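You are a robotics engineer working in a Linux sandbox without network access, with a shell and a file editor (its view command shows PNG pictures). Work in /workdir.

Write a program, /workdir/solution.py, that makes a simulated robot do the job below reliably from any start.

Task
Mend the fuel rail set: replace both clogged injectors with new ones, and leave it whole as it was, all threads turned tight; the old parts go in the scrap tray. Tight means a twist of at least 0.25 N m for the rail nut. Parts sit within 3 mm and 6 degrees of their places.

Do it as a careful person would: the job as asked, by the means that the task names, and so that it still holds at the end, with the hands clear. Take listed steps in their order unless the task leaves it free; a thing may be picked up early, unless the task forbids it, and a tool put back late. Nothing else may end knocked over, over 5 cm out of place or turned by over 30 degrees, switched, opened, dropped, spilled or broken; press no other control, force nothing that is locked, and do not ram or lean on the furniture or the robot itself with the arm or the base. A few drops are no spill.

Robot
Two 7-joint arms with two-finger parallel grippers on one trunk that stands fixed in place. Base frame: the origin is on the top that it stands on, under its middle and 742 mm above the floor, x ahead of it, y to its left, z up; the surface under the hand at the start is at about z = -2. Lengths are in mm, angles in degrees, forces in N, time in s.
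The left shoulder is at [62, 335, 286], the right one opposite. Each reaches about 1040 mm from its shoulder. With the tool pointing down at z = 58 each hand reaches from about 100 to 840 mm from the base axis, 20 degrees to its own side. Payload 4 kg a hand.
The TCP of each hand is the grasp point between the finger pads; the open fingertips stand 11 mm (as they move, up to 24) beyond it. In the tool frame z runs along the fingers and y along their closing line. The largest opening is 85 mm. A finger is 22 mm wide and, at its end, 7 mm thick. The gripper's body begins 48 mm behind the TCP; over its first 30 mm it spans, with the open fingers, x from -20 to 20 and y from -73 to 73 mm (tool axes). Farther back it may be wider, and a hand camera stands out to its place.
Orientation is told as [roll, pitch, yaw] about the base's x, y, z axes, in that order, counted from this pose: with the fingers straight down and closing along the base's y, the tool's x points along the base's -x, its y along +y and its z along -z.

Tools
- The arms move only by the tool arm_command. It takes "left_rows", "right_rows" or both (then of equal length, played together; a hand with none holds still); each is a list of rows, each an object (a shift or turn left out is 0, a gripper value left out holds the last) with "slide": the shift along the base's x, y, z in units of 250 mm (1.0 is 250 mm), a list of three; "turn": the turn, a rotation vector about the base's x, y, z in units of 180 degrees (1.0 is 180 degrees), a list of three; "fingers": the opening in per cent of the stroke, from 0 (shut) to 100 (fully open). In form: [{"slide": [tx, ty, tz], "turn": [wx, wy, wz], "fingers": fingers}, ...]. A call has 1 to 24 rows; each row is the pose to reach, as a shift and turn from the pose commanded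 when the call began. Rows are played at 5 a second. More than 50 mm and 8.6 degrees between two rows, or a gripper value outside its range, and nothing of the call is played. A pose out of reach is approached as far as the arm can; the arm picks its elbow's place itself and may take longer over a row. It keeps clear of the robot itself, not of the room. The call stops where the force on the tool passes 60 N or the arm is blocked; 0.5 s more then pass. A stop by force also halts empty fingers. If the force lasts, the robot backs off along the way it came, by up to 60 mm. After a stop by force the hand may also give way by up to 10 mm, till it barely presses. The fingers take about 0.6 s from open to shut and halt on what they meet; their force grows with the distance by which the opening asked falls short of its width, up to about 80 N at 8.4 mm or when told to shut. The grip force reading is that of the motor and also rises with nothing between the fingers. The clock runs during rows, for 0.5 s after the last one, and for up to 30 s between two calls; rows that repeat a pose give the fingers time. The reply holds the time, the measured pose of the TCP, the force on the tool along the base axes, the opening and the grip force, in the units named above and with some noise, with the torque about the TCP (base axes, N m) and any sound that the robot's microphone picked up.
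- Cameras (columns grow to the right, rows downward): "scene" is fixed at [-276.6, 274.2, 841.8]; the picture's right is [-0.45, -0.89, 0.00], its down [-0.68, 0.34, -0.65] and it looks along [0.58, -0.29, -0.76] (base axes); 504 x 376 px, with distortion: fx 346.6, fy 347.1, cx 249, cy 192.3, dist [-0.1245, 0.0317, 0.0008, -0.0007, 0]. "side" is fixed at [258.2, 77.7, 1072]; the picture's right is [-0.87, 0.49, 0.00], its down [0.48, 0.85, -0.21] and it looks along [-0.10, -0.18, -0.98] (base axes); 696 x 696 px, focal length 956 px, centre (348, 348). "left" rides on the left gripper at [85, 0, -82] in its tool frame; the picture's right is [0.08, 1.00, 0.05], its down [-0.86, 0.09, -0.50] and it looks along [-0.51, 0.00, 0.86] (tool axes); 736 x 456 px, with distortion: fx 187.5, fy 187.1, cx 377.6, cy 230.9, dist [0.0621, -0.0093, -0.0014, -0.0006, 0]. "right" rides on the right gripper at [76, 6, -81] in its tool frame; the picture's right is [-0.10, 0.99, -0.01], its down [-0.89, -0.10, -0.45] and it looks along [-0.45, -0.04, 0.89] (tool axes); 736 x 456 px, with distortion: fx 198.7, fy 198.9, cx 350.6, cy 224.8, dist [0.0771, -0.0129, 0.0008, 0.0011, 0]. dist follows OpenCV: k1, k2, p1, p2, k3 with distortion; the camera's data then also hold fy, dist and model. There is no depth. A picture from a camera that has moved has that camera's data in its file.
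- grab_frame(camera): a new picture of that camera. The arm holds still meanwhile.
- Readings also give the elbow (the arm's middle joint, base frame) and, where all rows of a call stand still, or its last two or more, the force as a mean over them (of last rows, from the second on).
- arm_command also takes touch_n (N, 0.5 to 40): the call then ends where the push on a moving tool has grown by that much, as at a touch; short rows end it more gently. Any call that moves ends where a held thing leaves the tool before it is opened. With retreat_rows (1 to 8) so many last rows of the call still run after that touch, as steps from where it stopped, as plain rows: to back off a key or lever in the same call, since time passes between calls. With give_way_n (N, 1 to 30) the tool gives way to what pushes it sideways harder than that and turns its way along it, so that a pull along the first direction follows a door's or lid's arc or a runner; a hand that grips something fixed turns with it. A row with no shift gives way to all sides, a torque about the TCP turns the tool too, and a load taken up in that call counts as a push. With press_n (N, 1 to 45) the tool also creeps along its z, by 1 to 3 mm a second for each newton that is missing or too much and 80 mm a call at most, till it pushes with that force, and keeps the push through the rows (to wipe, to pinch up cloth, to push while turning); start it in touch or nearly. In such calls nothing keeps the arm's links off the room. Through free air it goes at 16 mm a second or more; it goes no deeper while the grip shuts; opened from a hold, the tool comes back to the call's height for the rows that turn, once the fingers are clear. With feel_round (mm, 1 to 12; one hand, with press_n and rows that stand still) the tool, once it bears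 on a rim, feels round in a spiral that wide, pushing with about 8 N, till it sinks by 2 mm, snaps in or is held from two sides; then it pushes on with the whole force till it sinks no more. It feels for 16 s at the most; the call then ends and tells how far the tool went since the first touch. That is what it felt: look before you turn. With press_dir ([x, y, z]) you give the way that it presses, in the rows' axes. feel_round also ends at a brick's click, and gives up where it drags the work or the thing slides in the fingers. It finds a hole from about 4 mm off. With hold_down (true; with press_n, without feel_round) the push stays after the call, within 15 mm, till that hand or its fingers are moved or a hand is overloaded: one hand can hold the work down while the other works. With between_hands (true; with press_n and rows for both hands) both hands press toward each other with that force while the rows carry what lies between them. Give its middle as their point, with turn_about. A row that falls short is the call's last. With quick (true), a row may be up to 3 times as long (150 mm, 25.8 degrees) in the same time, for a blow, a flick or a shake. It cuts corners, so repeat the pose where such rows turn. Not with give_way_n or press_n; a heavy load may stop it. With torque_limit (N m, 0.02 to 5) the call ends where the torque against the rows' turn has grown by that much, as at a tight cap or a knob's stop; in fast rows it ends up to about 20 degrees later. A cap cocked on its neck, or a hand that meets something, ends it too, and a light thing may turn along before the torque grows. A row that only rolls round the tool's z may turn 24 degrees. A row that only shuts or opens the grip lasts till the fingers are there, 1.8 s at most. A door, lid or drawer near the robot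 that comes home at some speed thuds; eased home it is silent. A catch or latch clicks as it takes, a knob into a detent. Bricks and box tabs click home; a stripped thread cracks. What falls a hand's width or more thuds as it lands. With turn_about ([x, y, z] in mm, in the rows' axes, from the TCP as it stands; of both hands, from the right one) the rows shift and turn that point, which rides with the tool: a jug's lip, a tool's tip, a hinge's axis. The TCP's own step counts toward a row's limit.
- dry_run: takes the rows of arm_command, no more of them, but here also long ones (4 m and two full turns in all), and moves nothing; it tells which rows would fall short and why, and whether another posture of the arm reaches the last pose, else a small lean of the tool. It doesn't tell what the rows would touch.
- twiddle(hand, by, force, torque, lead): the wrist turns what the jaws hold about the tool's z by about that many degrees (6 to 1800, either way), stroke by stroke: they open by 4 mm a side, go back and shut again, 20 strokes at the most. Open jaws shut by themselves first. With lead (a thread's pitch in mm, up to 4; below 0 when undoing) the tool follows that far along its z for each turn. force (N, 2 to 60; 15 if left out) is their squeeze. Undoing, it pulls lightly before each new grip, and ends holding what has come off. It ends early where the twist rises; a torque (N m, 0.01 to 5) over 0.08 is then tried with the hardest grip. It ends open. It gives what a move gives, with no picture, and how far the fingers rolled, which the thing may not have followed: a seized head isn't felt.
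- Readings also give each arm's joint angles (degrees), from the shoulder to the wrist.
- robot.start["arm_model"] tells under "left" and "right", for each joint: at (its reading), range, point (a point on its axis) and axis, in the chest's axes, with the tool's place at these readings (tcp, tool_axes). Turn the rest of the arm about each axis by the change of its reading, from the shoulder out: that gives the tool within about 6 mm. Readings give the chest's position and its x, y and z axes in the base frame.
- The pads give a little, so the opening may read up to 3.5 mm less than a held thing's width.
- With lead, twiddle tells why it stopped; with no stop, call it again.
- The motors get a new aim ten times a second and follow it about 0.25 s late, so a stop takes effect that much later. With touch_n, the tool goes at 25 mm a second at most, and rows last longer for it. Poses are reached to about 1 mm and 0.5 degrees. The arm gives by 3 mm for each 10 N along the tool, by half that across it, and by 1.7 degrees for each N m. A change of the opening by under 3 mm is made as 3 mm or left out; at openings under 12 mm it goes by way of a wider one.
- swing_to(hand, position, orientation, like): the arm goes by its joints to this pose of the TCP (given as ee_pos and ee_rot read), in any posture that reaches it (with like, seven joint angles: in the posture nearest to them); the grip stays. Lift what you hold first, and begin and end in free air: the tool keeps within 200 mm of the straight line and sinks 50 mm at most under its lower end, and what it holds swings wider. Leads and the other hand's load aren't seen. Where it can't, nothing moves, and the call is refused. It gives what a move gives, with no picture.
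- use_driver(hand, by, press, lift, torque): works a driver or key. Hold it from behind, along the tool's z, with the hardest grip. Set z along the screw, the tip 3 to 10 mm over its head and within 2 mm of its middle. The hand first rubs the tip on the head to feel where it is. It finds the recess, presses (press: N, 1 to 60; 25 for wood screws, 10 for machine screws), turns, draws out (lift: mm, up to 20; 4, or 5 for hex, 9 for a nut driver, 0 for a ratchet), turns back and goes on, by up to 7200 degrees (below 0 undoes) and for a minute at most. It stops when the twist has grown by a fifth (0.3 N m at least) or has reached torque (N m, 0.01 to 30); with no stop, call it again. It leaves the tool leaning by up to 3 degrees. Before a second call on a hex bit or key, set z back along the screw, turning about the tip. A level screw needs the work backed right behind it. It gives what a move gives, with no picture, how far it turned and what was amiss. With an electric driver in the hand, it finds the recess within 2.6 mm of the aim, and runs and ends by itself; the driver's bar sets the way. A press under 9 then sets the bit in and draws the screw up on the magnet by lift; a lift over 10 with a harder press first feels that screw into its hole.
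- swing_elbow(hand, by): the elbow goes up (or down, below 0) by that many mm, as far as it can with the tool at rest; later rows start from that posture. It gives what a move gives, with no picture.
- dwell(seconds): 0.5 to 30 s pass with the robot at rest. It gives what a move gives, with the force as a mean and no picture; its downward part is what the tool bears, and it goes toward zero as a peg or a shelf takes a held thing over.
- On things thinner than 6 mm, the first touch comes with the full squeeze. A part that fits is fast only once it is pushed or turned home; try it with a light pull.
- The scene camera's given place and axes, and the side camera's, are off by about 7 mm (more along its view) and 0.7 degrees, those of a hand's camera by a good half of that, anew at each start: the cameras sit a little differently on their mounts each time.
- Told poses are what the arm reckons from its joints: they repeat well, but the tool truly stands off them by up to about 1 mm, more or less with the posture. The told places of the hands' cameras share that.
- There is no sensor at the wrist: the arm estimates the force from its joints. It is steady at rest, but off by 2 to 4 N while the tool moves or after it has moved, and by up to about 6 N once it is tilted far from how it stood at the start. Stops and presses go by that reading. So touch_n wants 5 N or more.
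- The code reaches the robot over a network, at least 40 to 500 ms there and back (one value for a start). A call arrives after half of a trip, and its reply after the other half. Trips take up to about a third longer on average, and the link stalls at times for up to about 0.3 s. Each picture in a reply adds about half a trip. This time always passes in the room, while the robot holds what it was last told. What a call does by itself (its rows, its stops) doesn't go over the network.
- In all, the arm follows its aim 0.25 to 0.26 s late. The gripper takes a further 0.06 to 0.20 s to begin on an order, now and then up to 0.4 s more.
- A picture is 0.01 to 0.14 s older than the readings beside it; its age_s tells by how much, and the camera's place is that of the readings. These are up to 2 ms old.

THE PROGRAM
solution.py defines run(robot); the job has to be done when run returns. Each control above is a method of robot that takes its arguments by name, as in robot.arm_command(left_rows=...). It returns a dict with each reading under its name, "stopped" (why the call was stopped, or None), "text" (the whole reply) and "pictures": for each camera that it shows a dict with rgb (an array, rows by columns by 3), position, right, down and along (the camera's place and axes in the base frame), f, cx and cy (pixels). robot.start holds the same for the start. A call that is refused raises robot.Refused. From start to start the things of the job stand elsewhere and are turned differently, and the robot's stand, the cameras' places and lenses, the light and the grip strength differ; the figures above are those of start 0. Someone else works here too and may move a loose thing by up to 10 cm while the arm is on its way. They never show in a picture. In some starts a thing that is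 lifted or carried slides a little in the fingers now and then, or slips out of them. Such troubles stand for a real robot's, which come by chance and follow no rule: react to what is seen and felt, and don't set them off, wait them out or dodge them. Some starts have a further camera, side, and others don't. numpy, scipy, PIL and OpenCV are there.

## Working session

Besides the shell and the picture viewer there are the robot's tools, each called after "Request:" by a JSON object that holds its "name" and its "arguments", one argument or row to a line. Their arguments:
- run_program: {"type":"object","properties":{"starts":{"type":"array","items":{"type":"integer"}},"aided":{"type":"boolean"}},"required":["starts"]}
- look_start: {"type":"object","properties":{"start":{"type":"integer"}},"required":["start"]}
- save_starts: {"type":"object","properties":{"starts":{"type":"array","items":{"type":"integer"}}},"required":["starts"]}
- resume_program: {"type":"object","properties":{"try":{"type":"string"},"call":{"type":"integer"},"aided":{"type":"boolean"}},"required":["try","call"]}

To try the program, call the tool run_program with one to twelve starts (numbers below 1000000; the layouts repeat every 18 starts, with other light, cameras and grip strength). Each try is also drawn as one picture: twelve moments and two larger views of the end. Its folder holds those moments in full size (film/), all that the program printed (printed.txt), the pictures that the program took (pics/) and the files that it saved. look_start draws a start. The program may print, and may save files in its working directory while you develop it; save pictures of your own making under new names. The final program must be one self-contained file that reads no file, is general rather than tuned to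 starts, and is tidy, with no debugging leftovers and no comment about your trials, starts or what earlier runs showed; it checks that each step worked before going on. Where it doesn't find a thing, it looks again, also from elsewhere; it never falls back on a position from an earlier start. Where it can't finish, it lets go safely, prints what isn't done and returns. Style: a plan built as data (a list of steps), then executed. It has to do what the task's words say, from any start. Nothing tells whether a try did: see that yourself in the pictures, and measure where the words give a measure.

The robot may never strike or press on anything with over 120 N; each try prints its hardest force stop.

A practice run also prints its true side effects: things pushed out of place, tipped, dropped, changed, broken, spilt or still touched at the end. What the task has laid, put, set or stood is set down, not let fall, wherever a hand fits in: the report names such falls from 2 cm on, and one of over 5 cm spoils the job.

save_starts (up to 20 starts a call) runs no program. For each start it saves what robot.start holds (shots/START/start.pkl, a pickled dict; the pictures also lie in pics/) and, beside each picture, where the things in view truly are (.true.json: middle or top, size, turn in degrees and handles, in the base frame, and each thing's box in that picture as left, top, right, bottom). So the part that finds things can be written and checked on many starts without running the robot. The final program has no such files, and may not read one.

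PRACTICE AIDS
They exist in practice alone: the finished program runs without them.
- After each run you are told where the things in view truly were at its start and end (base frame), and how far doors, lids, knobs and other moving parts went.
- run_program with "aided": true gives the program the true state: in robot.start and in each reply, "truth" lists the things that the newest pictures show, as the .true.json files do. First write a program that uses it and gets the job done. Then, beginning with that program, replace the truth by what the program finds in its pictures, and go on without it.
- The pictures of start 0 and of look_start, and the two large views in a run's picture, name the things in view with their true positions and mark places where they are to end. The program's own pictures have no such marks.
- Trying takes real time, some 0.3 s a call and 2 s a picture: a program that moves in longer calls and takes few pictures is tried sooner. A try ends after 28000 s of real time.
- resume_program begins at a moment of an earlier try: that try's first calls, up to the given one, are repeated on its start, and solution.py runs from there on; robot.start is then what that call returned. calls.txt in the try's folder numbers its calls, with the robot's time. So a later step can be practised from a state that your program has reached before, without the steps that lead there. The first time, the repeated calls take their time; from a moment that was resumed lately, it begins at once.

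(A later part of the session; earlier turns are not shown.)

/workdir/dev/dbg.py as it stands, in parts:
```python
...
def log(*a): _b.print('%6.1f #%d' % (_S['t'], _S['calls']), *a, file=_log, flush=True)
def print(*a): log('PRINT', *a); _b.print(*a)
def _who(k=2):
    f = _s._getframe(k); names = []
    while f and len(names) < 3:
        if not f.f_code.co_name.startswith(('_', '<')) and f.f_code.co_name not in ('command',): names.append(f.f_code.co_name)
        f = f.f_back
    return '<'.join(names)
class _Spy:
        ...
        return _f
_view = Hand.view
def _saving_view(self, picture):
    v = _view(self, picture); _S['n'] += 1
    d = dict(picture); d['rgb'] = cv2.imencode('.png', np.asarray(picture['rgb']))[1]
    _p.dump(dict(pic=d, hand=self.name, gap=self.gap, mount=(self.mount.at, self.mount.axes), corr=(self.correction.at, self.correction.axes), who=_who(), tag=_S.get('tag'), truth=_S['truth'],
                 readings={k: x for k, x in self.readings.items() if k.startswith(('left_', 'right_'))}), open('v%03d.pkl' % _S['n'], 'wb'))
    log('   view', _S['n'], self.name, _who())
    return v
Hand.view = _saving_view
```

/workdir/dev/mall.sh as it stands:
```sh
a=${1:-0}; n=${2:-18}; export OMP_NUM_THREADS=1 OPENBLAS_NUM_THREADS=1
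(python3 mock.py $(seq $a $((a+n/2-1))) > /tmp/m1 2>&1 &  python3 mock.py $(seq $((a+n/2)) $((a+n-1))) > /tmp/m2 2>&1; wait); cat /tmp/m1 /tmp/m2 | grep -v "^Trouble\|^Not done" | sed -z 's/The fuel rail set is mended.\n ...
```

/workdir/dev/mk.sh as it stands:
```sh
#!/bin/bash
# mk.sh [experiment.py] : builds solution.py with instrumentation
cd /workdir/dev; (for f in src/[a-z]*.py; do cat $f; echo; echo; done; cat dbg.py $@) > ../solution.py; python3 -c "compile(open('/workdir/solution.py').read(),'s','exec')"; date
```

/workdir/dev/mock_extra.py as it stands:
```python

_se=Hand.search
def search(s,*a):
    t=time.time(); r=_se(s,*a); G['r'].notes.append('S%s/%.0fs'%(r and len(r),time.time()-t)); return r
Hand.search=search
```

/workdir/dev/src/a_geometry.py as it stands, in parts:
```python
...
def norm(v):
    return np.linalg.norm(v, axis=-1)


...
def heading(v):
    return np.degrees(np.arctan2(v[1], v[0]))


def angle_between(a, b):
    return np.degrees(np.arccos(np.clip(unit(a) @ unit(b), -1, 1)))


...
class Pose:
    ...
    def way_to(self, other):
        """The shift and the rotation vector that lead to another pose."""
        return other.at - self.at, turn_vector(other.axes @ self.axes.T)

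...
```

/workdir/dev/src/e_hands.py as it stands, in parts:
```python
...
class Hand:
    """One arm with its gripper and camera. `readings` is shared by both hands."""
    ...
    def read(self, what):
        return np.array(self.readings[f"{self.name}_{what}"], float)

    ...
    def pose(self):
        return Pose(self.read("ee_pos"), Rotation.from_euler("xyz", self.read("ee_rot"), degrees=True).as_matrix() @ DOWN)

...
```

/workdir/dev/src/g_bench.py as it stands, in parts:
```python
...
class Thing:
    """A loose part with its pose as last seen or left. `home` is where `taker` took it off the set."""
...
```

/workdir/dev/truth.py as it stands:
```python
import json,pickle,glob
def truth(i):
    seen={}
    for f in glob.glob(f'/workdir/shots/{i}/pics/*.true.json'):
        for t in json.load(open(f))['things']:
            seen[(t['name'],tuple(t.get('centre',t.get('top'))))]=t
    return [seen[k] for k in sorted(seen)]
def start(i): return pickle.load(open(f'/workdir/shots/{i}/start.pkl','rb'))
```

```bash
cd /workdir/dev && python3 - <<'EOF'
s=open('dbg.py').read()
a=s.index('_view = Hand.view')
s=s[:a]+'''_view = Hand.view
def _pp(P): return P and (P.at, P.axes)
def _saving_view(self, picture):
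    v = _view(self, picture); _S['n'] += 1; w = _S.get('w')
    d = dict(picture); d['rgb'] = cv2.imencode('.png', np.asarray(picture['rgb']))[1]
    _p.dump(dict(pic=d, hand=self.name, gap=self.gap, mount=_pp(self.mount), corr=_pp(self.correction), who=_who(), tag=_S.get('tag'), truth=_S['truth'], call=_S['calls'],
                 held={h.name: (h.held.name, _pp(h.grip)) for h in (w.hands if w else []) if h.held}, bench=w and w.bench and (_pp(w.bench.frame), w.bench.scale, [(t.name, _pp(t.pose)) for t in w.bench.things]),
                 readings={k: x for k, x in self.readings.items() if k.startswith(('left_', 'right_'))}), open('v%03d.pkl' % _S['n'], 'wb'))
    log('   view', _S['n'], self.name, _who())
    return v
Hand.view = _saving_view
def _cmp(thing, pose):
    if pose is None: return 'NONE'
    kind = thing.name.split()[-1]
    c = pose(np.array({'nut': (0, 0, 7.5), 'rail': (0, 0, 23), 'injector': (0, -5, 32)}[kind]) * thing.scale)
    T = [t for t in _S['truth'] or [] if t['name'].endswith(kind)]
    out = '%s yaw %.1f tilt %.1f' % (c.round(1), heading(pose.axes[:, 0]), angle_between(pose.axes[:, 2], Z))
    if T: t = min(T, key=lambda t: norm(c - t['centre'])); out += ' | err %s yaw %s tilt %s' % ((c - t['centre']).round(1), t['yaw'], t['tilt'])
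    return out
def _watch(cls, name, to_world=False):
    f = getattr(cls, name)
    def _g(self, *a, **k):
        t = _t.process_time(); r = f(self, *a, **k)
        log('SEE', self.name, name, _cmp(self, a[0][0][1] @ r if to_world else r), *(('grip', r.at.round(1), 'chg', *[x.round(1) for x in a[1].way_to(r)]) if to_world else ()), 'cpu %.1f' % (_t.process_time() - t)); return r
    setattr(cls, name, _g)
for _c in Thing.__subclasses__(): _watch(_c, 'find'); _watch(_c, 'refit'); _watch(_c, 'fit_in_hand', True)
def _step(title, f):
    def _g(w, *a):
        _S['w'] = w; _S['tag'] = title; log('STEP', title); return f(w, *a)
    return _g
_run = run
def run(robot):
    PLAN[:] = [(t, _step(t, f), *a) for t, f, *a in PLAN]
    try: _run(_Spy(robot))
    except Exception:
        import traceback; log('CRASH', traceback.format_exc()); _b.print('CRASH', traceback.format_exc()[-400:])
'''
open('dbg.py','w').write(s)
EOF
./mk.sh
```

```text
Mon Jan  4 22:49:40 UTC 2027
```

Request:
{"name": "run_program", "arguments": {
  "starts": [0,2,3,7,11,13],
  "aided": true
}}

```text
start 0: the program ran to its end; ended at 976 s after 516 calls; force stops 0; side effects: none; picture: runs/017_start0/film.png
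truly, at the start (base frame, mm): fuel rail middle [235.0, -24.0, 115.0], turned -80.0 degrees; port injector middle [214.0, 76.0, 72.0], turned -80.0 degrees; port injector middle [225.0, 9.0, 72.0], turned -80.0 degrees; port injector middle [279.0, 148.0, 8.0], turned 57.0 degrees; port injector middle [33.0, 201.0, 8.0], turned 75.0 degrees; rail nut middle [210.0, 124.0, 133.0], turned -71.0 degrees; rail nut middle [261.0, -173.0, 132.0], turned -149.0 degrees; clogged injector middle [236.0, -59.0, 72.0], turned -80.0 degrees; clogged injector middle [248.0, -127.0, 72.0], turned -80.0 degrees; scrap tray inside top [292.0, -315.0, 2.0], turned 113.0 degrees; leaflet middle [484.0, 116.0, 128.0], turned -84.0 degrees; scrap tray middle [292.0, -315.0, 16.0], turned -67.0 degrees
truly, at the end (base frame, mm): fuel rail middle [235.0, -24.0, 115.0], turned -80.0 degrees; port injector middle [214.0, 76.0, 72.0], turned -80.0 degrees; port injector middle [225.0, 9.0, 72.0], turned -80.0 degrees; port injector middle [248.0, -127.0, 72.0], turned -78.0 degrees; port injector middle [236.0, -59.0, 72.0], turned -81.0 degrees; rail nut middle [210.0, 124.0, 131.0], turned -108.0 degrees; rail nut middle [261.0, -173.0, 131.0], turned 107.0 degrees; clogged injector middle [268.0, -303.0, 11.0], turned 112.0 degrees; clogged injector middle [303.0, -318.0, 11.0], turned 141.0 degrees; scrap tray inside top [292.0, -315.0, 2.0], turned 113.0 degrees; scrap tray middle [292.0, -315.0, 16.0], turned -67.0 degrees
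The fuel rail set is mended.

start 2: the program ran to its end; ended at 703 s after 447 calls; force stops 0; side effects: none; picture: runs/017_start2/film.png
truly, at the start (base frame, mm): fuel rail middle [277.0, 90.0, 110.0], turned -103.0 degrees; port injector middle [295.0, 189.0, 68.0], turned -103.0 degrees; port injector middle [280.0, 124.0, 68.0], turned -103.0 degrees; port injector middle [425.0, 419.0, 5.0], turned 80.0 degrees; port injector middle [342.0, 391.0, 6.0], turned 39.0 degrees; rail nut middle [310.0, 233.0, 127.0], turned 19.0 degrees; rail nut middle [243.0, -54.0, 126.0], turned -103.0 degrees; clogged injector middle [265.0, 58.0, 68.0], turned -103.0 degrees; clogged injector middle [249.0, -7.0, 68.0], turned -103.0 degrees; scrap tray inside top [219.0, -198.0, 0.0], turned 94.0 degrees; leaflet middle [539.0, 126.0, 137.0], turned -98.0 degrees; scrap tray middle [219.0, -198.0, 13.0], turned -86.0 degrees
truly, at the end (base frame, mm): fuel rail middle [276.0, 90.0, 110.0], turned -103.0 degrees; port injector middle [295.0, 189.0, 68.0], turned -103.0 degrees; port injector middle [280.0, 124.0, 68.0], turned -103.0 degrees; port injector middle [265.0, 58.0, 68.0], turned -104.0 degrees; port injector middle [249.0, -7.0, 68.0], turned -104.0 degrees; rail nut middle [402.0, -4.0, 3.0], turned -99.0 degrees; rail nut middle [147.0, 151.0, 3.0], turned 180.0 degrees; clogged injector middle [215.0, -192.0, 10.0], turned 70.0 degrees; clogged injector middle [221.0, -241.0, 10.0], turned 70.0 degrees; scrap tray inside top [219.0, -198.0, 0.0], turned 94.0 degrees; leaflet middle [542.0, 126.0, 137.0], turned -98.0 degrees; scrap tray middle [219.0, -198.0, 13.0], turned -86.0 degrees
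Trouble in the step 'take off the first rail nut': the nut slipped out of the left hand.
Trouble in the step 'fit the second new injector': the injector is not fast in its seat.
Trouble in the step 'screw the first rail nut tight': the nut is not where it was.
Trouble in the step 'screw the first rail nut tight': the nut is not where it was.
Trouble in the step 'screw the first rail nut tight': the nut is not where it was.
Not done: screw the first rail nut tight; screw the second rail nut tight; bring the hands clear.

start 3: the program ran to its end; ended at 528 s after 276 calls; force stops 2, the hardest at 75 N; side effects: inj is still touched; clogged injector was let fall 2 cm into its place; picture: runs/017_start3/film.png
truly, at the start (base frame, mm): fuel rail middle [279.0, 81.0, 125.0], turned -81.0 degrees; port injector middle [198.0, 427.0, 4.0], turned 125.0 degrees; port injector middle [267.0, 118.0, 77.0], turned -81.0 degrees; port injector middle [184.0, 56.0, 6.0], turned -37.0 degrees; port injector middle [293.0, -34.0, 77.0], turned -81.0 degrees; rail nut middle [251.0, 247.0, 143.0], turned -81.0 degrees; rail nut middle [307.0, -86.0, 143.0], turned -81.0 degrees; clogged injector middle [280.0, 42.0, 77.0], turned -81.0 degrees; clogged injector middle [255.0, 194.0, 77.0], turned -81.0 degrees; scrap tray inside top [326.0, -189.0, -1.0], turned 98.0 degrees; leaflet middle [515.0, 225.0, 129.0], turned -82.0 degrees; scrap tray middle [326.0, -189.0, 14.0], turned -82.0 degrees
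truly, at the end (base frame, mm): fuel rail middle [445.0, -349.0, 19.0], turned -170.0 degrees; port injector middle [287.0, 97.0, 153.0], turned -81.0 degrees; port injector middle [267.0, 118.0, 77.0], turned -81.0 degrees; port injector middle [184.0, 56.0, 6.0], turned -37.0 degrees; port injector middle [293.0, -34.0, 77.0], turned -81.0 degrees; rail nut middle [169.0, -100.0, 3.0], turned -65.0 degrees; rail nut middle [495.0, -199.0, 3.0], turned 155.0 degrees; clogged injector middle [365.0, -207.0, 9.0], turned 167.0 degrees; clogged injector middle [313.0, -181.0, 9.0], turned 39.0 degrees; scrap tray inside top [326.0, -189.0, -1.0], turned 98.0 degrees; leaflet middle [515.0, 225.0, 129.0], turned -82.0 degrees; scrap tray middle [326.0, -189.0, 14.0], turned -82.0 degrees
Trouble in the step 'fit the first new injector': the fingers met something on their way to the injector.
Trouble in the step 'fit the first new injector': the left arm was stopped on its way.
Trouble in the step 'fit the first new injector': the left arm was stopped on its way.
Not done: fit the first new injector; fit the second new injector; put the rail back; screw the first rail nut tight; screw the second rail nut tight; bring the hands clear.

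start 7: the program ran to its end; ended at 895 s after 435 calls; force stops 0; side effects: inj is still touched; picture: runs/017_start7/film.png
truly, at the start (base frame, mm): fuel rail middle [266.0, 42.0, 108.0], turned -78.0 degrees; port injector middle [355.0, 344.0, 6.0], turned 13.0 degrees; port injector middle [254.0, 74.0, 66.0], turned -78.0 degrees; port injector middle [185.0, 173.0, 7.0], turned -153.0 degrees; port injector middle [283.0, -57.0, 66.0], turned -78.0 degrees; rail nut middle [234.0, 186.0, 124.0], turned -78.0 degrees; rail nut middle [298.0, -102.0, 127.0], turned 47.0 degrees; clogged injector middle [269.0, 8.0, 66.0], turned -78.0 degrees; clogged injector middle [240.0, 140.0, 66.0], turned -78.0 degrees; scrap tray inside top [311.0, -264.0, -2.0], turned 88.0 degrees; leaflet middle [498.0, 63.0, 120.0], turned -73.0 degrees; scrap tray middle [311.0, -264.0, 12.0], turned -92.0 degrees
truly, at the end (base frame, mm): fuel rail middle [145.0, -26.0, 16.0], turned -77.0 degrees; port injector middle [355.0, 344.0, 6.0], turned 13.0 degrees; port injector middle [254.0, 74.0, 66.0], turned -78.0 degrees; port injector middle [242.0, 135.0, 104.0], turned -77.0 degrees; port injector middle [283.0, -57.0, 66.0], turned -78.0 degrees; rail nut middle [471.0, 397.0, 1.0], turned -1.0 degrees; rail nut middle [469.0, -276.0, 1.0], turned 23.0 degrees; clogged injector middle [318.0, -261.0, 10.0], turned 33.0 degrees; clogged injector middle [313.0, -282.0, 7.0], turned 29.0 degrees; scrap tray inside top [311.0, -264.0, -2.0], turned 88.0 degrees; leaflet middle [498.0, 63.0, 120.0], turned -73.0 degrees; scrap tray middle [311.0, -264.0, 12.0], turned -92.0 degrees
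Trouble in the step 'scrap the second clogged injector': the injector did not come down in the tray.
Trouble in the step 'scrap the second clogged injector': the injector did not come down in the tray.
Trouble in the step 'fit the first new injector': the fingers did not shut on the injector.
Trouble in the step 'fit the first new injector': the fingers did not shut on the injector.
Trouble in the step 'fit the first new injector': the injector does not go into its place.
Not done: fit the first new injector; fit the second new injector; put the rail back; screw the first rail nut tight; screw the second rail nut tight; bring the hands clear.

start 11: the program ran to its end; ended at 1012 s after 599 calls; force stops 0; side effects: inj is still touched; picture: runs/017_start11/film.png
truly, at the start (base frame, mm): fuel rail middle [282.0, -42.0, 121.0], turned -89.0 degrees; port injector middle [124.0, 214.0, 3.0], turned -110.0 degrees; port injector middle [277.0, -4.0, 73.0], turned -89.0 degrees; port injector middle [277.0, -81.0, 73.0], turned -89.0 degrees; port injector middle [414.0, 120.0, 3.0], turned -126.0 degrees; rail nut middle [280.0, 125.0, 139.0], turned -89.0 degrees; rail nut middle [284.0, -210.0, 139.0], turned 84.0 degrees; clogged injector middle [276.0, 72.0, 73.0], turned -89.0 degrees; clogged injector middle [278.0, -157.0, 73.0], turned -89.0 degrees; scrap tray inside top [154.0, -76.0, -4.0], turned -180.0 degrees; leaflet middle [573.0, -48.0, 114.0], turned -87.0 degrees; scrap tray middle [154.0, -76.0, 10.0], turned 0.0 degrees
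truly, at the end (base frame, mm): fuel rail middle [345.0, -401.0, 16.0], turned 166.0 degrees; port injector middle [278.0, 68.0, 108.0], turned -88.0 degrees; port injector middle [277.0, -4.0, 73.0], turned -89.0 degrees; port injector middle [277.0, -81.0, 73.0], turned -89.0 degrees; port injector middle [414.0, 120.0, 3.0], turned -126.0 degrees; rail nut middle [470.0, 275.0, -1.0], turned 100.0 degrees; rail nut middle [470.0, -376.0, -1.0], turned -41.0 degrees; clogged injector middle [156.0, -50.0, 5.0], turned 72.0 degrees; clogged injector middle [139.0, -86.0, 7.0], turned 172.0 degrees; scrap tray inside top [154.0, -76.0, -4.0], turned -180.0 degrees; scrap tray middle [154.0, -76.0, 10.0], turned 0.0 degrees; leaflet middle [573.0, -48.0, 114.0], turned -87.0 degrees
Trouble in the step 'scrap the second clogged injector': the injector did not come down in the tray.
Trouble in the step 'fit the first new injector': the injector does not go into its place.
Trouble in the step 'fit the first new injector': the injector does not go into its place.
Trouble in the step 'fit the first new injector': the injector does not go into its place.
Not done: fit the first new injector; fit the second new injector; put the rail back; screw the first rail nut tight; screw the second rail nut tight; bring the hands clear.

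start 13: the program ran to its end; ended at 462 s after 274 calls; force stops 0; side effects: inj is still touched; picture: runs/017_start13/film.png
truly, at the start (base frame, mm): fuel rail middle [272.0, 64.0, 115.0], turned -93.0 degrees; port injector middle [272.0, 169.0, 71.0], turned -93.0 degrees; port injector middle [323.0, 132.0, 28.0], turned 129.0 degrees; port injector middle [265.0, 30.0, 71.0], turned -93.0 degrees; port injector middle [369.0, 236.0, 7.0], turned -39.0 degrees; rail nut middle [280.0, 217.0, 133.0], turned -170.0 degrees; rail nut middle [264.0, -88.0, 131.0], turned -93.0 degrees; clogged injector middle [269.0, 99.0, 71.0], turned -93.0 degrees; clogged injector middle [262.0, -40.0, 71.0], turned -93.0 degrees; scrap tray inside top [236.0, -234.0, 1.0], turned 88.0 degrees; leaflet middle [540.0, 55.0, 127.0], turned -102.0 degrees; scrap tray middle [236.0, -234.0, 16.0], turned -92.0 degrees
truly, at the end (base frame, mm): fuel rail middle [421.0, -375.0, 19.0], turned -168.0 degrees; port injector middle [272.0, 169.0, 71.0], turned -93.0 degrees; port injector middle [269.0, 100.0, 97.0], turned -100.0 degrees; port injector middle [265.0, 30.0, 71.0], turned -93.0 degrees; port injector middle [369.0, 236.0, 7.0], turned -39.0 degrees; rail nut middle [470.0, 376.0, 4.0], turned -48.0 degrees; rail nut middle [144.0, 126.0, 4.0], turned -173.0 degrees; clogged injector middle [210.0, -284.0, 10.0], turned -102.0 degrees; clogged injector middle [256.0, -204.0, 10.0], turned -120.0 degrees; scrap tray inside top [236.0, -234.0, 1.0], turned 88.0 degrees; leaflet middle [540.0, 55.0, 127.0], turned -102.0 degrees; scrap tray middle [236.0, -234.0, 16.0], turned -92.0 degrees
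Trouble in the step 'fit the first new injector': the injector is not fast in its seat.
Trouble in the step 'fit the first new injector': the injector is not fast in its seat.
Trouble in the step 'fit the first new injector': the injector is not fast in its seat.
Not done: fit the first new injector; fit the second new injector; put the rail back; screw the first rail nut tight; screw the second rail nut tight; bring the hands clear.
```

```bash
cd /workdir
for i in 0 2 3 7 11 13; do echo == $i; grep -h "SEE injector\|PRINT\|STEP fit" runs/017_start$i/log.txt | sed 's/SEE injector//; s/  */ /g; s/cpu.*//' | cut -c1-210 | head -15; done
```

```text
== 0
 418.1 #223 STEP fit the first new injector
 427.7 #230 find [ 33.8 200.7 7. ] yaw 74.3 tilt 89.6 | err [ 0.8 -0.3 -1. ] yaw 75.0 tilt 90 
 451.7 #238 refit [ 33.5 201.8 8.9] yaw 80.7 tilt 91.0 | err [0.5 0.8 0.9] yaw 75.0 tilt 90 
 476.9 #251 refit [278.7 4.6 320.5] yaw -46.6 tilt 15.4 | err [ 0.7 -0.4 0.5] yaw -49.0 tilt 16 
 485.8 #259 fit_in_hand [278.4 4.4 320.2] yaw -50.6 tilt 14.5 | err [-0.6 -0.6 0.2] yaw -49.0 tilt 16 grip [-0.2 0. 77.9] chg [-0.2 0. 0.3] [-0. -0.9 4.3] 
 494.2 #265 fit_in_hand [235.6 -59.8 92.7] yaw -78.7 tilt 1.6 | err [-1.4 -0.8 0.7] yaw -79.0 tilt 2 grip [ 1.5 0. 77.5] chg [ 1.6 0. -0.4] [ 0. 1.7 -1.3] 
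 501.2 #271 fit_in_hand [236.3 -59.2 73.1] yaw -81.9 tilt 0.8 | err [-0.7 -0.2 0.1] yaw -81.0 tilt 1 grip [ 1.1 0. 77.5] chg [-0.4 0. -0. ] [ 0. -0.6 1.3] 
 504.7 #276 fit_in_hand [236. -58.9 72.1] yaw -80.6 tilt 2.9 | err [-1. 0.1 0.1] yaw -81.0 tilt 0 grip [-0.9 0. 77.1] chg [-2. 0. -0.3] [ 0. -2.1 -1.3] 
 509.9 #281 STEP fit the second new injector
 522.2 #289 find [277.4 149.1 6.2] yaw 60.9 tilt 94.8 | err [-1.6 1.1 -1.8] yaw 59.0 tilt 94 
 534.6 #295 refit [277.2 148.7 6.7] yaw 61.4 tilt 93.9 | err [-1.8 0.7 -1.3] yaw 59.0 tilt 94 
 554.8 #308 refit [285.5 31.5 296.2] yaw 176.2 tilt 75.1 | err [ 0.5 -1.5 0.2] yaw 178.0 tilt 75 
 565.8 #318 fit_in_hand [286.3 32.3 295.9] yaw 176.1 tilt 74.5 | err [ 1.3 -0.7 -0.1] yaw 179.0 tilt 75 grip [ 0.4 0. 76.9] chg [ 0.4 0. -0.7] [0. 0.4 1.1] 
 585.5 #326 fit_in_hand [ 247.6 -127.8 92.3] yaw -76.7 tilt 1.1 | err [-0.4 1.2 -1.7] yaw -75.0 tilt 1 grip [ 2.3 0. 77.1] chg [1.9 0. 0.2] [-0.1 1.1 -3.3] 
 590.8 #330 fit_in_hand [ 250.4 -126.7 72. ] yaw -76.5 tilt 5.5 | err [ 2.4 1.3 -1. ] yaw -78.0 tilt 0 grip [-2.7 0. 75.9] chg [-5. 0. -1.2] [ 0.1 -5.4 -3.8] 
== 2
 161.9 #80 PRINT Trouble in the step 'take off the first rail nut': the nut slipped out of the left hand.
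 402.0 #218 STEP fit the first new injector
 416.5 #225 find [424.3 419.3 4.9] yaw 79.8 tilt 90.0 | err [-0.7 0.3 -0.1] yaw 80.0 tilt 90 
 420.8 #228 refit [424.4 419.1 4.8] yaw 80.7 tilt 89.9 | err [-0.6 0.1 -0.2] yaw 80.0 tilt 90 
 441.9 #242 refit [294. -26.8 298.7] yaw 103.8 tilt 74.2 | err [-0. 0.2 0.7] yaw 104.0 tilt 74 
 452.8 #252 fit_in_hand [293.8 -26.7 297.9] yaw 99.2 tilt 73.9 | err [-0.2 0.3 -0.1] yaw 104.0 tilt 74 grip [ 0. 0. 76.3] chg [0. 0. 0.2] [-0. -0.2 1.4] 
 468.2 #260 fit_in_hand [263.7 58.3 88.4] yaw -101.9 tilt 3.1 | err [-1.3 0.3 0.4] yaw -102.0 tilt 1 grip [ 2. 0. 75.5] chg [ 2. 0. -0.8] [-0. 2.8 -1.5] 
 481.8 #272 fit_in_hand [264.3 57.7 67.7] yaw -102.3 tilt 2.3 | err [ 0.3 -0.3 -0.3] yaw -104.0 tilt 1 grip [ 0.7 0. 75.4] chg [-1.3 0. -0.2] [-0. -2.2 -1. ] 
 482.7 #274 fit_in_hand [264.1 57.9 68.2] yaw -102.4 tilt 2.7 | err [ 0.1 -0.1 0.2] yaw -104.0 tilt 1 grip [ 0.9 0. 74.8] chg [ 0.2 0. -0.5] [ 0. -0.3 0.1] 
 488.1 #280 STEP fit the second new injector
 506.4 #290 find [342.4 391.5 5.9] yaw 38.9 tilt 81.8 | err [ 0.4 0.5 -0.1] yaw 39.0 tilt 82 
 512.5 #293 refit [341.8 391.3 5.5] yaw 38.4 tilt 82.2 | err [-0.2 0.3 -0.5] yaw 39.0 tilt 82 
 536.0 #309 refit [295. -24.8 297.5] yaw 116.2 tilt 76.5 | err [ 0. 1.2 -0.5] yaw 112.0 tilt 76 
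 546.7 #319 fit_in_hand [295. -25.1 296.8] yaw 105.6 tilt 76.3 | err [-0. 0.9 -0.2] yaw 111.0 tilt 77 grip [ 0. 0. 76.4] chg [0. 0. 0.3] [-0. -0.5 2.8] 
 562.1 #327 fit_in_hand [248.7 -8. 88.3] yaw -101.7 tilt 1.0 | err [-1.3 -0. -0.7] yaw -102.0 tilt 1 grip [ 1.1 0. 75.9] chg [ 1.1 0. -0.5] [ 0. 1. -1.7] 
== 3
 455.7 #233 STEP fit the first new injector
 469.3 #241 find [196.9 427.3 3.7] yaw 135.0 tilt 88.3 | err [-1.1 0.3 -0.3] yaw 125.0 tilt 90 
 473.3 #244 refit [196.9 427.1 3.7] yaw 140.1 tilt 87.9 | err [-1.1 0.1 -0.3] yaw 125.0 tilt 90 
 492.7 #255 refit [295.7 -30.4 300.2] yaw 101.2 tilt 76.0 | err [-0.3 -0.4 0.2] yaw 104.0 tilt 77 
 499.9 #260 PRINT Trouble in the step 'fit the first new injector': the fingers met something on their way to the injector.
 505.1 #263 STEP fit the first new injector
 521.6 #271 PRINT Trouble in the step 'fit the first new injector': the left arm was stopped on its way.
 523.0 #272 STEP fit the first new injector
 526.0 #275 PRINT Trouble in the step 'fit the first new injector': the left arm was stopped on its way.
 527.5 #276 PRINT Not done: fit the first new injector; fit the second new injector; put the rail back; screw the first rail nut tight; screw the second rail nut tight; bring the hands clear.
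== 7
 503.7 #227 PRINT Trouble in the step 'scrap the second clogged injector': the injector did not come down in the tray.
 515.7 #234 PRINT Trouble in the step 'scrap the second clogged injector': the injector did not come down in the tray.
 531.3 #244 STEP fit the first new injector
 561.7 #256 find [185.4 173.4 7.1] yaw -147.8 tilt 87.4 | err [0.4 0.4 0.1] yaw -153.0 tilt 90 
 578.5 #261 refit [185.6 173.5 7.2] yaw -150.8 tilt 90.1 | err [0.6 0.5 0.2] yaw -153.0 tilt 90 
 586.7 #265 PRINT Trouble in the step 'fit the first new injector': the fingers did not shut on the injector.
 590.0 #267 STEP fit the first new injector
 611.7 #277 find [185.1 173.3 3.8] yaw -151.0 tilt 88.3 | err [ 0.1 0.3 -3.2] yaw -156.0 tilt 90 
 631.4 #284 refit [185.4 173.5 4.8] yaw -146.2 tilt 86.0 | err [ 0.4 0.5 -2.2] yaw -156.0 tilt 90 
 642.7 #290 PRINT Trouble in the step 'fit the first new injector': the fingers did not shut on the injector.
 645.8 #292 STEP fit the first new injector
 667.2 #301 find [184.5 173.2 3.3] yaw -151.7 tilt 88.0 | err [-0.5 0.2 -3.7] yaw -157.0 tilt 90 
 691.1 #309 refit [185.4 173.6 6. ] yaw -150.4 tilt 87.6 | err [ 0.4 0.6 -1. ] yaw -157.0 tilt 90 
 728.0 #327 find [195.9 -16.6 3.7] yaw 8.3 tilt 92.8 | err [0.9 1.4 0.7] yaw 20.0 tilt 90 
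 733.0 #330 refit [195.9 -16.8 3.5] yaw 12.3 tilt 91.1 | err [0.9 1.2 0.5] yaw 20.0 tilt 90 
== 11
 500.2 #236 PRINT Trouble in the step 'scrap the second clogged injector': the injector did not come down in the tray.
 518.6 #246 STEP fit the first new injector
 531.6 #253 find [122.6 214.6 3.2] yaw -110.1 tilt 89.9 | err [-1.4 0.6 0.2] yaw -110.0 tilt 90 
 547.1 #259 refit [122.2 215.5 2.4] yaw -108.1 tilt 90.3 | err [-1.8 1.5 -0.6] yaw -110.0 tilt 90 
 579.8 #275 refit [332.4 15.6 411.7] yaw -50.8 tilt 35.3 | err [-1.6 -0.4 -1.3] yaw -47.0 tilt 35 
 593.8 #285 fit_in_hand [333.2 15.4 411.9] yaw -49.3 tilt 34.9 | err [-0.8 -0.6 -0.1] yaw -47.0 tilt 35 grip [ 0.1 0. 82.7] chg [ 0.1 0. -0.5] [ 0. -0.4 -1.8] 
 608.9 #292 fit_in_hand [275.9 72.4 94.4] yaw -86.7 tilt 2.1 | err [-1.1 0.4 0.4] yaw -86.0 tilt 0 grip [ 1.2 0. 81.5] chg [ 1.1 0. -1.1] [-0. 2.2 -2.3] 
 734.4 #387 PRINT Trouble in the step 'fit the first new injector': the injector does not go into its place.
 736.1 #388 STEP fit the first new injector
 739.9 #392 fit_in_hand [275.1 72.5 93.2] yaw -90.1 tilt 0.3 | err [-0.9 0.5 0.2] yaw -89.0 tilt 2 grip [ 1. 0. 81.6] chg [-0.2 0. 0.1] [0. 0.1 0.4] 
 881.4 #500 PRINT Trouble in the step 'fit the first new injector': the injector does not go into its place.
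 883.1 #501 STEP fit the first new injector
 886.9 #505 fit_in_hand [275.4 73. 93.4] yaw -89.6 tilt 0.2 | err [-0.6 1. -0.6] yaw -88.0 tilt 2 grip [ 0.2 0. 82. ] chg [-0.8 0. 0.3] [ 0. -0.5 0.6] 
1010.6 #598 PRINT Trouble in the step 'fit the first new injector': the injector does not go into its place.
1012.3 #599 PRINT Not done: fit the first new injector; fit the second new injector; put the rail back; screw the first rail nut tight; screw the second rail nut tight; bring the hands clear.
== 13
 395.4 #217 STEP fit the first new injector
 409.1 #224 find [323.9 131.5 28.4] yaw 130.6 tilt 0.6 | err [ 0.9 -0.5 0.4] yaw 129.0 tilt 0 
 412.8 #227 refit [324. 131.4 28.1] yaw 128.5 tilt 0.4 | err [ 1. -0.6 0.1] yaw 129.0 tilt 0 
 427.3 #236 fit_in_hand [271. 98.5 92.4] yaw -90.2 tilt 1.6 | err [ 1. -0.5 0.4] yaw -93.0 tilt 1 grip [ 2.2 -0.2 77.6] chg [ 2.4 0. -0.4] [-0. 1.6 -2.7] 
 434.0 #242 fit_in_hand [269.8 98.8 72.9] yaw -92.2 tilt 1.3 | err [ 0.8 -0.2 1.9] yaw -96.0 tilt 1 grip [ 1.9 -0.2 76.8] chg [-0.3 0. -0.8] [-0. -1.1 -0.8] 
 435.0 #244 fit_in_hand [270.2 98.6 73.5] yaw -91.1 tilt 1.4 | err [ 1.2 -0.4 2.5] yaw -96.0 tilt 1 grip [ 2.4 -0.2 76.2] chg [ 0.5 0. -0.7] [-0. 0.1 -1.2] 
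 436.9 #246 PRINT Trouble in the step 'fit the first new injector': the injector is not fast in its seat.
 438.3 #247 STEP fit the first new injector
 441.0 #251 fit_in_hand [269. 99.3 91.3] yaw -96.5 tilt 1.2 | err [ 1. -0.7 2.3] yaw -97.0 tilt 1 grip [ 3.4 -0.2 76.1] chg [ 1. 0. -0.] [0.1 1. 3.9] 
 444.6 #254 fit_in_hand [270.1 99.2 73.4] yaw -99.0 tilt 0.1 | err [1.1 0.2 2.4] yaw -94.0 tilt 0 grip [ 3.9 -0.2 76. ] chg [ 0.5 0. -0.1] [0.2 0.3 5.9] 
 445.5 #256 fit_in_hand [270.1 98.6 73.7] yaw -91.6 tilt 0.4 | err [ 1.1 -0.4 2.7] yaw -94.0 tilt 0 grip [ 3.5 -0.2 75.8] chg [-0.3 0. -0.2] [-0.2 -0.6 -7.5] 
 447.3 #258 PRINT Trouble in the step 'fit the first new injector': the injector is not fast in its seat.
 448.7 #259 STEP fit the first new injector
 451.4 #263 fit_in_hand [269.5 98.5 90.9] yaw -88.3 tilt 1.4 | err [ 1.5 -0.5 2.9] yaw -95.0 tilt 2 grip [ 4.4 -0.2 75.8] chg [0.9 0. 0. ] [-0.1 1.1 -4.6] 
 458.0 #269 fit_in_hand [270.3 97.7 74.1] yaw -82.4 tilt 0.2 | err [ 1.3 -2.3 3.1] yaw -100.0 tilt 0 grip [ 4.4 -0.2 75.8] chg [-0.1 0. 0. ] [ -0.4 -0.2 -10.7] 
```

```bash
cd /workdir && cat > dev/lg.sh <<'EOF'
#!/bin/bash
# lg.sh run from to : compact log lines between call numbers
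awk -v a=$2 -v b=$3 '{n=substr($2,2)+0} n>=a && n<=b' /workdir/runs/$1/log.txt | sed 's/  */ /g; s/\[ /[/g; s/ \]/]/g; s/cpu.*//; s/stopped: //; s/^ *[0-9.]* //' | ( [ -z "$Q" ] && sed 's/ q \[[^]]*\]//' || cat ) | cut -c1-${W:-170}
EOF
chmod +x dev/lg.sh; dev/lg.sh 017_start3 255 272; echo; dev/lg.sh 017_start11 292 312; echo; dev/lg.sh 017_start13 237 246
```

```text
#255 view 31 left look<look_between<hand_over
#255 SEE injector refit [295.7 -30.4 300.2] yaw 101.2 tilt 76.0 | err [-0.3 -0.4 0.2] yaw 104.0 tilt 77 
#256 R follow<move<settle [312.7 -95.9 317.4] [-75.3 -16.2 -164.8] g 36.5 F [0 -1 -1]
#257 R follow<move<settle [312.8 -95.5 317.3] [-75.3 -16.7 -165.3] g 36.5 F [0 -1 -1]
#258 R follow<move<settle [312.9 -95.6 317.1] [-75.4 -16.2 -165.3] g 36.5 F [0 -1 -1]
#259 R follow<move<settle [313. -95.6 316.9] [-75.4 -16.7 -164.8] g 36.5 F [0 0 -1]
#260 R shift<feel<close_on [308.2 -82.8 313.6] [-75.5 -16.9 -164.9] g 36.5 F [0 -2 -2] stopped in row 10 (right hand): the force on the tool changed by as much as was ask
#260 PRINT Trouble in the step 'fit the first new injector': the fingers met something on their way to the injector.
#261 L shift<recover<run [280.2 -18.5 335.3] [-6.8 -12.8 113.3] g 19.9 F [-3 2 -8]
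#262 R set_gap<recover<run [310. -83.8 319.2] [-76.4 -16.7 -164.9] g 42.8 F [-1 -1 -1]
#263 R shift<recover<run [316.7 -105.9 320.2] [-75.3 -16.5 -164.8] g 42.8 F [-1 0 -1]
#263 STEP fit the first new injector
#264 R follow<move<travel [345.1 -188.8 341.2] [-75.2 -16.5 -164.9] g 42.8 F [-1 -1 -1]
#265 R follow<move<travel [345. -188.6 341.2] [-75.2 -16.5 -164.9] g 42.8 F [-1 0 -1]
#267 R follow<travel<travel [278.8 -478.8 377.8] [0.4 -0.2 90.3] g 42.8 F [0 2 0]
#268 R follow<travel<travel [278.9 -478.8 377.7] [0.4 -0.3 90.3] g 42.8 F [0 2 0]
#270 L follow<travel<travel [299.5 62.8 155.] [-25.9 52.7 -104.4] g 19.6 F [-2 1 3]
#271 L follow<travel<travel [290.8 98.8 125.3] [1.8 59.5 -70.3] g 19.6 F [-2 -4 3] stops so far: 1, the hardest at 75 N stopped in row 8 (left hand): the force on the too
#271 PRINT Trouble in the step 'fit the first new injector': the left arm was stopped on its way.
#272 L shift<recover<run [297.6 79.5 137.5] [1.7 59.6 -70.3] g 19.6 F [-4 1 1] stops so far: 1, the hardest at 75 N
#272 STEP fit the first new injector

#292 view 35 left look<check_grip<fit_new_injector
#292 SEE injector fit_in_hand [275.9 72.4 94.4] yaw -86.7 tilt 2.1 | err [-1.1 0.4 0.4] yaw -86.0 tilt 0 grip [1.2 0. 81.5] chg [1.1 0. -1.1] [-0. 2.2 -2.3] 
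#293 L follow<move<settle [281.2 71.5 137.2] [-0.6 -1.9 11.8] g 14.1 F [0 1 0]
#294 L follow<move<settle [281.2 71.5 137.1] [-0.6 -1.9 11.8] g 14.1 F [0 2 0]
#295 L follow<move<settle [281.2 71.5 137.1] [-0.6 -1.9 11.8] g 14.1 F [0 2 0] left hand out of reach, approached as far as the arm can: row 1 (row 1: joint 1 at its end 
#296 L follow<move<settle [281.2 71.5 137.1] [-0.6 -1.9 11.8] g 14.1 F [0 2 0]
#297 L follow<move<settle [281.3 72.4 136.7] [-0.5 -2. 11.8] g 14.1 F [0 1 0]
#298 L follow<move<settle [281.2 72.4 136.6] [-0.5 -2. 11.8] g 14.1 F [0 1 0]
#299 L follow<move<settle [279.7 73.1 136.6] [-0.2 -1.8 11.8] g 14.1 F [0 0 0]
#300 L shift<feel<lower_into [280.2 73. 134.9] [-0.2 -1.8 11.8] g 14.1 F [0 0 1] left hand out of reach, approached as far as the arm can: row 2 (row 2: joint 1 at its en
#301 L shift<lower_into<fit_new_injector [280.1 72.9 136.3] [-0.2 -1.7 11.8] g 14.1 F [0 1 0]
#302 L follow<move<settle [277.7 73.5 136.7] [-0.2 -1.8 11.3] g 14.1 F [0 0 1]
#303 L follow<move<settle [277.7 73.5 136.6] [-0.2 -1.8 11.3] g 14.1 F [0 0 1] left hand out of reach, approached as far as the arm can: row 1 (row 1: joint 1 at its end 
#304 L follow<move<settle [278.8 72.1 136.5] [-0.3 -1.7 11.8] g 14.1 F [0 0 0]
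#305 L follow<move<settle [278.8 72.2 136.6] [-0.2 -1.7 11.8] g 14.1 F [0 0 0]
#306 L shift<feel<lower_into [278.8 72.2 136.6] [-0.2 -1.7 11.8] g 14.1 F [0 0 0] left hand out of reach, approached as far as the arm can: row 2 (row 2: joint 1 at its e
#307 L shift<lower_into<fit_new_injector [278.9 72.1 135.9] [-0.3 -1.7 11.8] g 14.1 F [0 0 0]
#308 L follow<move<settle [280.8 72.7 136.] [-0.3 -1.7 11.8] g 14.1 F [0 -1 0]
#309 L follow<move<settle [282.6 71.9 136.7] [-0.4 -2.2 11.8] g 14.1 F [0 0 -1]
#310 L follow<move<settle [281.1 73.3 136.1] [-0.1 -1.5 11.2] g 14.1 F [1 0 1]
#311 L follow<move<settle [282.1 73.2 136.6] [-0.1 -1.5 11.7] g 14.1 F [1 0 1]
#312 L shift<feel<lower_into [283. 72.6 134.2] [-0.2 -2. 11.8] g 14.1 F [1 1 3] left hand out of reach, approached as far as the arm can: row 4 (row 4: joint 1 at its end

#237 L follow<move<settle [273.1 98.4 133.] [0.1 -1.4 174.3] g 12.8 F [0 2 1]
#238 L follow<move<settle [274.1 99.1 134.4] [0.1 -1.4 174.3] g 12.8 F [0 2 1]
#239 L follow<move<settle [273. 98.8 133.3] [0.1 -1.4 174.3] g 12.8 F [0 2 1]
#240 L follow<move<settle [274.2 99. 133.1] [0.1 -1.4 174.3] g 12.8 F [0 1 0]
#241 L shift<feel<lower_into [274.3 98.7 118.7] [0.2 -1.7 174.3] g 12.8 F [-1 -1 -1] heard: snap stopped in row 10 (left hand): the force on the tool changed by as much a
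#242 view 31 left look<check_grip<fit_new_injector
#242 SEE injector fit_in_hand [269.8 98.8 72.9] yaw -92.2 tilt 1.3 | err [0.8 -0.2 1.9] yaw -96.0 tilt 1 grip [1.9 -0.2 76.8] chg [-0.3 0. -0.8] [-0. -1.1 -0.8] 
#243 L shift<fit_new_injector<run [274.3 98.7 118.7] [0.3 -1.8 174.3] g 12.8 F [-1 0 -1]
#244 view 32 left look<check_grip<fit_new_injector
#244 SEE injector fit_in_hand [270.2 98.6 73.5] yaw -91.1 tilt 1.4 | err [1.2 -0.4 2.5] yaw -96.0 tilt 1 grip [2.4 -0.2 76.2] chg [0.5 0. -0.7] [-0. 0.1 -1.2] 
#245 L shift<is_held_down<fit_new_injector [274.3 98.7 123.1] [0.4 -1.8 174.3] g 12.8 F [0 0 2] heard: pop
#246 L shift<is_held_down<fit_new_injector [274.3 98.8 120.] [0.4 -1.8 174.3] g 12.8 F [0 0 3]
#246 PRINT Trouble in the step 'fit the first new injector': the injector is not fast in its seat.
```

```bash
cd /workdir && dev/lg.sh 017_start2 70 84; echo; dev/lg.sh 017_start7 223 227;  dev/lg.sh 017_start7 264 265; dev/lg.sh 017_start7 289 290; echo; grep -h "shift<feel" runs/017*/log.txt | grep stopped | sed 's/.*feel<//; s/ \[.* F / /; s/stopped.*//; s/  */ /g' | sort | awk '{k=$1; $1=""; a[k]=a[k] $0} END{for(k in a) print k, a[k]}' | cut -c1-500; grep "^.* L " runs/017_start11/log.txt | sed 's/^ *[0-9.]* \(#[0-9]*\) *L \([a-z_<]*\).* q \(\[[^]]*\]\).*/\1 \2 \3/; s/  */ /g' | awk 'NR%6==0' | head -22
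```

```text
#70 L set_gap<regrip<take_off_nut [310.7 233.3 151.8] [-0.2 -0.3 28.8] g 23.1 F [-2 1 1]
#71 L roll<take_off_nut<run [310.9 233.1 152.9] [-0.1 -0.7 -71.4] g 23.1 F [-1 -1 -1]
#72 L shift<is_held_down<take_off_nut [311.7 233.1 156.9] [-0.2 -0.4 -71.2] g 23.1 F [2 -2 -1]
#73 L shift<is_held_down<take_off_nut [310.9 233.2 152.7] [-0.2 -0.4 -71.3] g 23.1 F [0 -1 -1]
#74 L shift<feel<take_off_nut [310.8 233. 152.7] [-0.2 -0.5 -71.3] g 23.1 F [0 0 0] stopped in row 3 (left hand): the force on the tool changed by as much as was asked; t
#75 view 12 left look<check_grip<take_off_nut
#75 SEE nut fit_in_hand [310.7 233. 132.8] yaw 108.7 tilt 0.5 | err [-0.3 0. 0.8] yaw 137.0 tilt 0 grip [0.2 0. 26.9] chg [0.2 0. 0.] [-0. 0. -0.] 
#76 L follow<move<take_off_nut [311.5 232.8 178.] [-0.1 -0.5 -71.3] g 23.1 F [1 0 -2]
#77 view 13 left look<check_grip<take_off_nut
#77 SEE nut fit_in_hand [311.4 233.1 158.1] yaw 108.7 tilt 0.5 | err [0.4 0.1 1.1] yaw 137.0 tilt 0 grip [0.5 0. 26.9] chg [0.3 0. 0.] [-0. 0. -0.] 
#78 L follow<move<travel [311.6 233.7 192.8] [-0.1 -0.5 -71.3] g 23.1 F [2 1 -1]
#80 L follow<travel<travel [415.1 10.9 214.5] [0.2 0.4 141.6] g 0.0 F [0 -1 -1] heard: thud stopped in row 23 (left hand): the held thing left the tool; the commanded pos
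#80 PRINT Trouble in the step 'take off the first rail nut': the nut slipped out of the left hand.
#81 L set_gap<recover<run [415.3 10.7 214.4] [0.2 0.4 141.6] g 5.9 F [1 -2 0]
#82 L shift<recover<run [415.1 10.9 239.5] [0.1 0.4 141.6] g 5.9 F [1 -2 -2]
#82 STEP take off the first rail nut
#82 STEP take off the second rail nut
#83 L follow<move<travel [414.5 11.5 254.7] [0.1 0.4 141.6] g 5.9 F [1 -2 -2]

#223 L follow<travel<travel [358.2 -237.7 246.5] [-0.3 -40. -121.5] g 12.5 F [0 0 0]
#224 L follow<travel<travel [348.3 -254.1 103.4] [-0.3 -40. -121.6] g 12.5 F [2 2 0]
#225 view 25 left look<scrap_injector<run
#226 L follow<move<scrap_injector [347.8 -253.7 79.4] [-0.2 -39.9 -121.6] g 12.5 F [1 1 0]
#227 L shift<feel<scrap_injector [348.3 -253.9 72.8] [-0.3 -39.9 -121.6] g 12.5 F [1 2 1] stopped in row 7 (left hand): the force on the tool changed by as much as was as
#227 PRINT Trouble in the step 'scrap the second clogged injector': the injector did not come down in the tray.
#264 R shift<feel<close_on [176.1 200.8 26.1] [0.1 0. 119.3] g 23.6 F [2 -2 1]
#265 R set_gap<close_on<pick_up [176.1 200.7 26.4] [0.1 0. 119.3] g 17.1 F [2 -2 1]
#265 PRINT Trouble in the step 'fit the first new injector': the fingers did not shut on the injector.
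#289 R shift<feel<close_on [177.3 200.2 25.] [0. -0.3 -64.9] g 23.6 F [2 -2 1]
#290 R set_gap<close_on<pick_up [177.5 200.3 25.3] [0. -0.3 -64.8] g 18.2 F [2 -2 2]
#290 PRINT Trouble in the step 'fit the first new injector': the fingers did not shut on the injector.

take_off_nut  [ 0 -1 1] q [ -4 41 -83 121 47 62 77] [ 1 -1 2] q [105 35 92 126 -40 62 -78] [ 1 -2 0] q [ -9 49 -88 119 54 70 70] [ 1 0 -2] q [ -7 48 -87 115 51 71 75] [-1 -3 1] q [-31 17 -70 130 22 46 105] [-1 0 0] q [ 13 -1 -10 137 -1 43 -128] [-1 1 2] q [ 33 5 6 134 -1 41 -128] [-2 2 1] q [-25 40 -93 130 46 62 72] [0 0 0] q [ 70 12 58 132 -16 42 -109] [0 0 1] q [ 33 4 -7 137 1 39 -130] [0 1 0] q [ 70 6 19 133 -4 41 -125] [1 0 0] q [ 4 46 -84 119 51 66 74]
lower_into  [ 0 -1 0] q [ 36 37 -41 103 33 53 74] [ 0 -1 1] q [ 24 14 -22 133 6 34 104] [ 0 -1 1] q [ 25 15 -22 133 6 33 103] [ 0 0 -1] q [ 37 20 -11 125 4 37 -47] heard: snap [ 0 1 -1] q [175 -52 91 124 59 70 55] [ 0 3 -3] q [ 19 32 -58 116 35 51 4] [ 1 -1 0] q [ 25 15 -22 133 7 34 103] [ 1 -1 2] q [ 25 15 -21 133 6 34 104] [ 1 -1 3] q [ 52 40 -26 92 22 54 86] [ 1 2 -4] q [ 20 32 -56 117 36 50 2] [ 2 -1 0] q [ 40 7 -15 132 3 41 -132] [ 2 2 -1] q [60 34 -4 95 4 52 11] [ 3 -1 1] q [ 37 38 -40 104
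close_on  [ 0 -2 -2] q [-39 36 -46 122 -52 69 32]
scrap_injector  [ 1 1 -1] q [ 28 55 -38 102 -54 -2 -33] [1 0 0] q [ 74 61 12 63 -14 97 88] [1 2 1] q [ 42 56 -9 78 -46 46 -72] [2 0 1] q [ 36 57 -19 79 -36 41 -32]
park  [ 0 -1 -1] q [ 39 43 -50 131 64 35 -36] [ 0 2 -1] q [ 50 50 -40 106 47 42 46] [ 1 -2 1] q [-28 45 -32 112 41 35 82] [ 1 -2 2] q [-32 62 -66 112 70 59 60] [ 1 0 -1] q [-18 31 -5 134 10 15 -10] [ 1 0 -2] q [-19 36 -16 121 22 26 -2] [ 1 0 -3] q [-11 36 -21 126 31 24 -4] [ 1 0 -4] q [-26 41 -33 117 40 33 -26] [ 3 -3 1] q [ 43 43 -24 116 14 35 -50] [-1 -2 3] q [ 65 53 -28 86 30 48 91] [-2 1 -2] q [-29 64 -63 91 62 65 66] [-2 1 0] q [-29 59 -60 107 64 56 62] [0 0 2] q [ -1 39 8 113 -12 28 -85] [
#14 follow<travel<travel [16 -6 18 99 2 87 8]
#35 follow<move<measure_stud [ -7 67 -112 121 58 95 53]
#42 shift<feel<close_on [ -7 69 -109 124 62 93 52]
#48 roll<regrip<take_off_nut [-14 43 -88 124 49 65 74]
#54 roll<regrip<take_off_nut [-14 44 -89 124 50 66 72]
#60 roll<regrip<take_off_nut [-14 40 -86 124 47 62 77]
#66 roll<regrip<take_off_nut [-14 41 -87 123 47 64 76]
#72 roll<regrip<take_off_nut [-14 40 -86 123 46 62 78]
#78 roll<regrip<take_off_nut [-14 38 -85 123 45 61 79]
#84 roll<regrip<take_off_nut [-14 42 -89 123 48 65 75]
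#90 roll<regrip<take_off_nut [-14 40 -87 123 47 64 76]
#97 follow<move<take_off_nut [109 33 96 124 -37 66 -81]
#105 follow<move<travel [ 47 47 62 113 -53 54 -44]
#206 follow<move<settle [ 85 22 46 122 -23 45 65]
#213 follow<travel<travel [ 86 62 31 59 -28 105 3]
#222 follow<travel<travel [ 83 40 31 82 -21 64 41]
#229 set_gap<close_on<scrap_injector [ 83 43 30 84 -23 59 42]
#237 shift<recover<run [ 73 61 12 58 -14 101 87]
#245 follow<move<let_go [ 58 36 23 133 -88 52 71]
#273 follow<travel<travel [154 -55 51 80 37 96 38]
#281 set_gap<close_on<hand_over [157 -58 52 83 39 94 42]
#297 follow<move<settle [175 -52 91 124 59 70 55]
```

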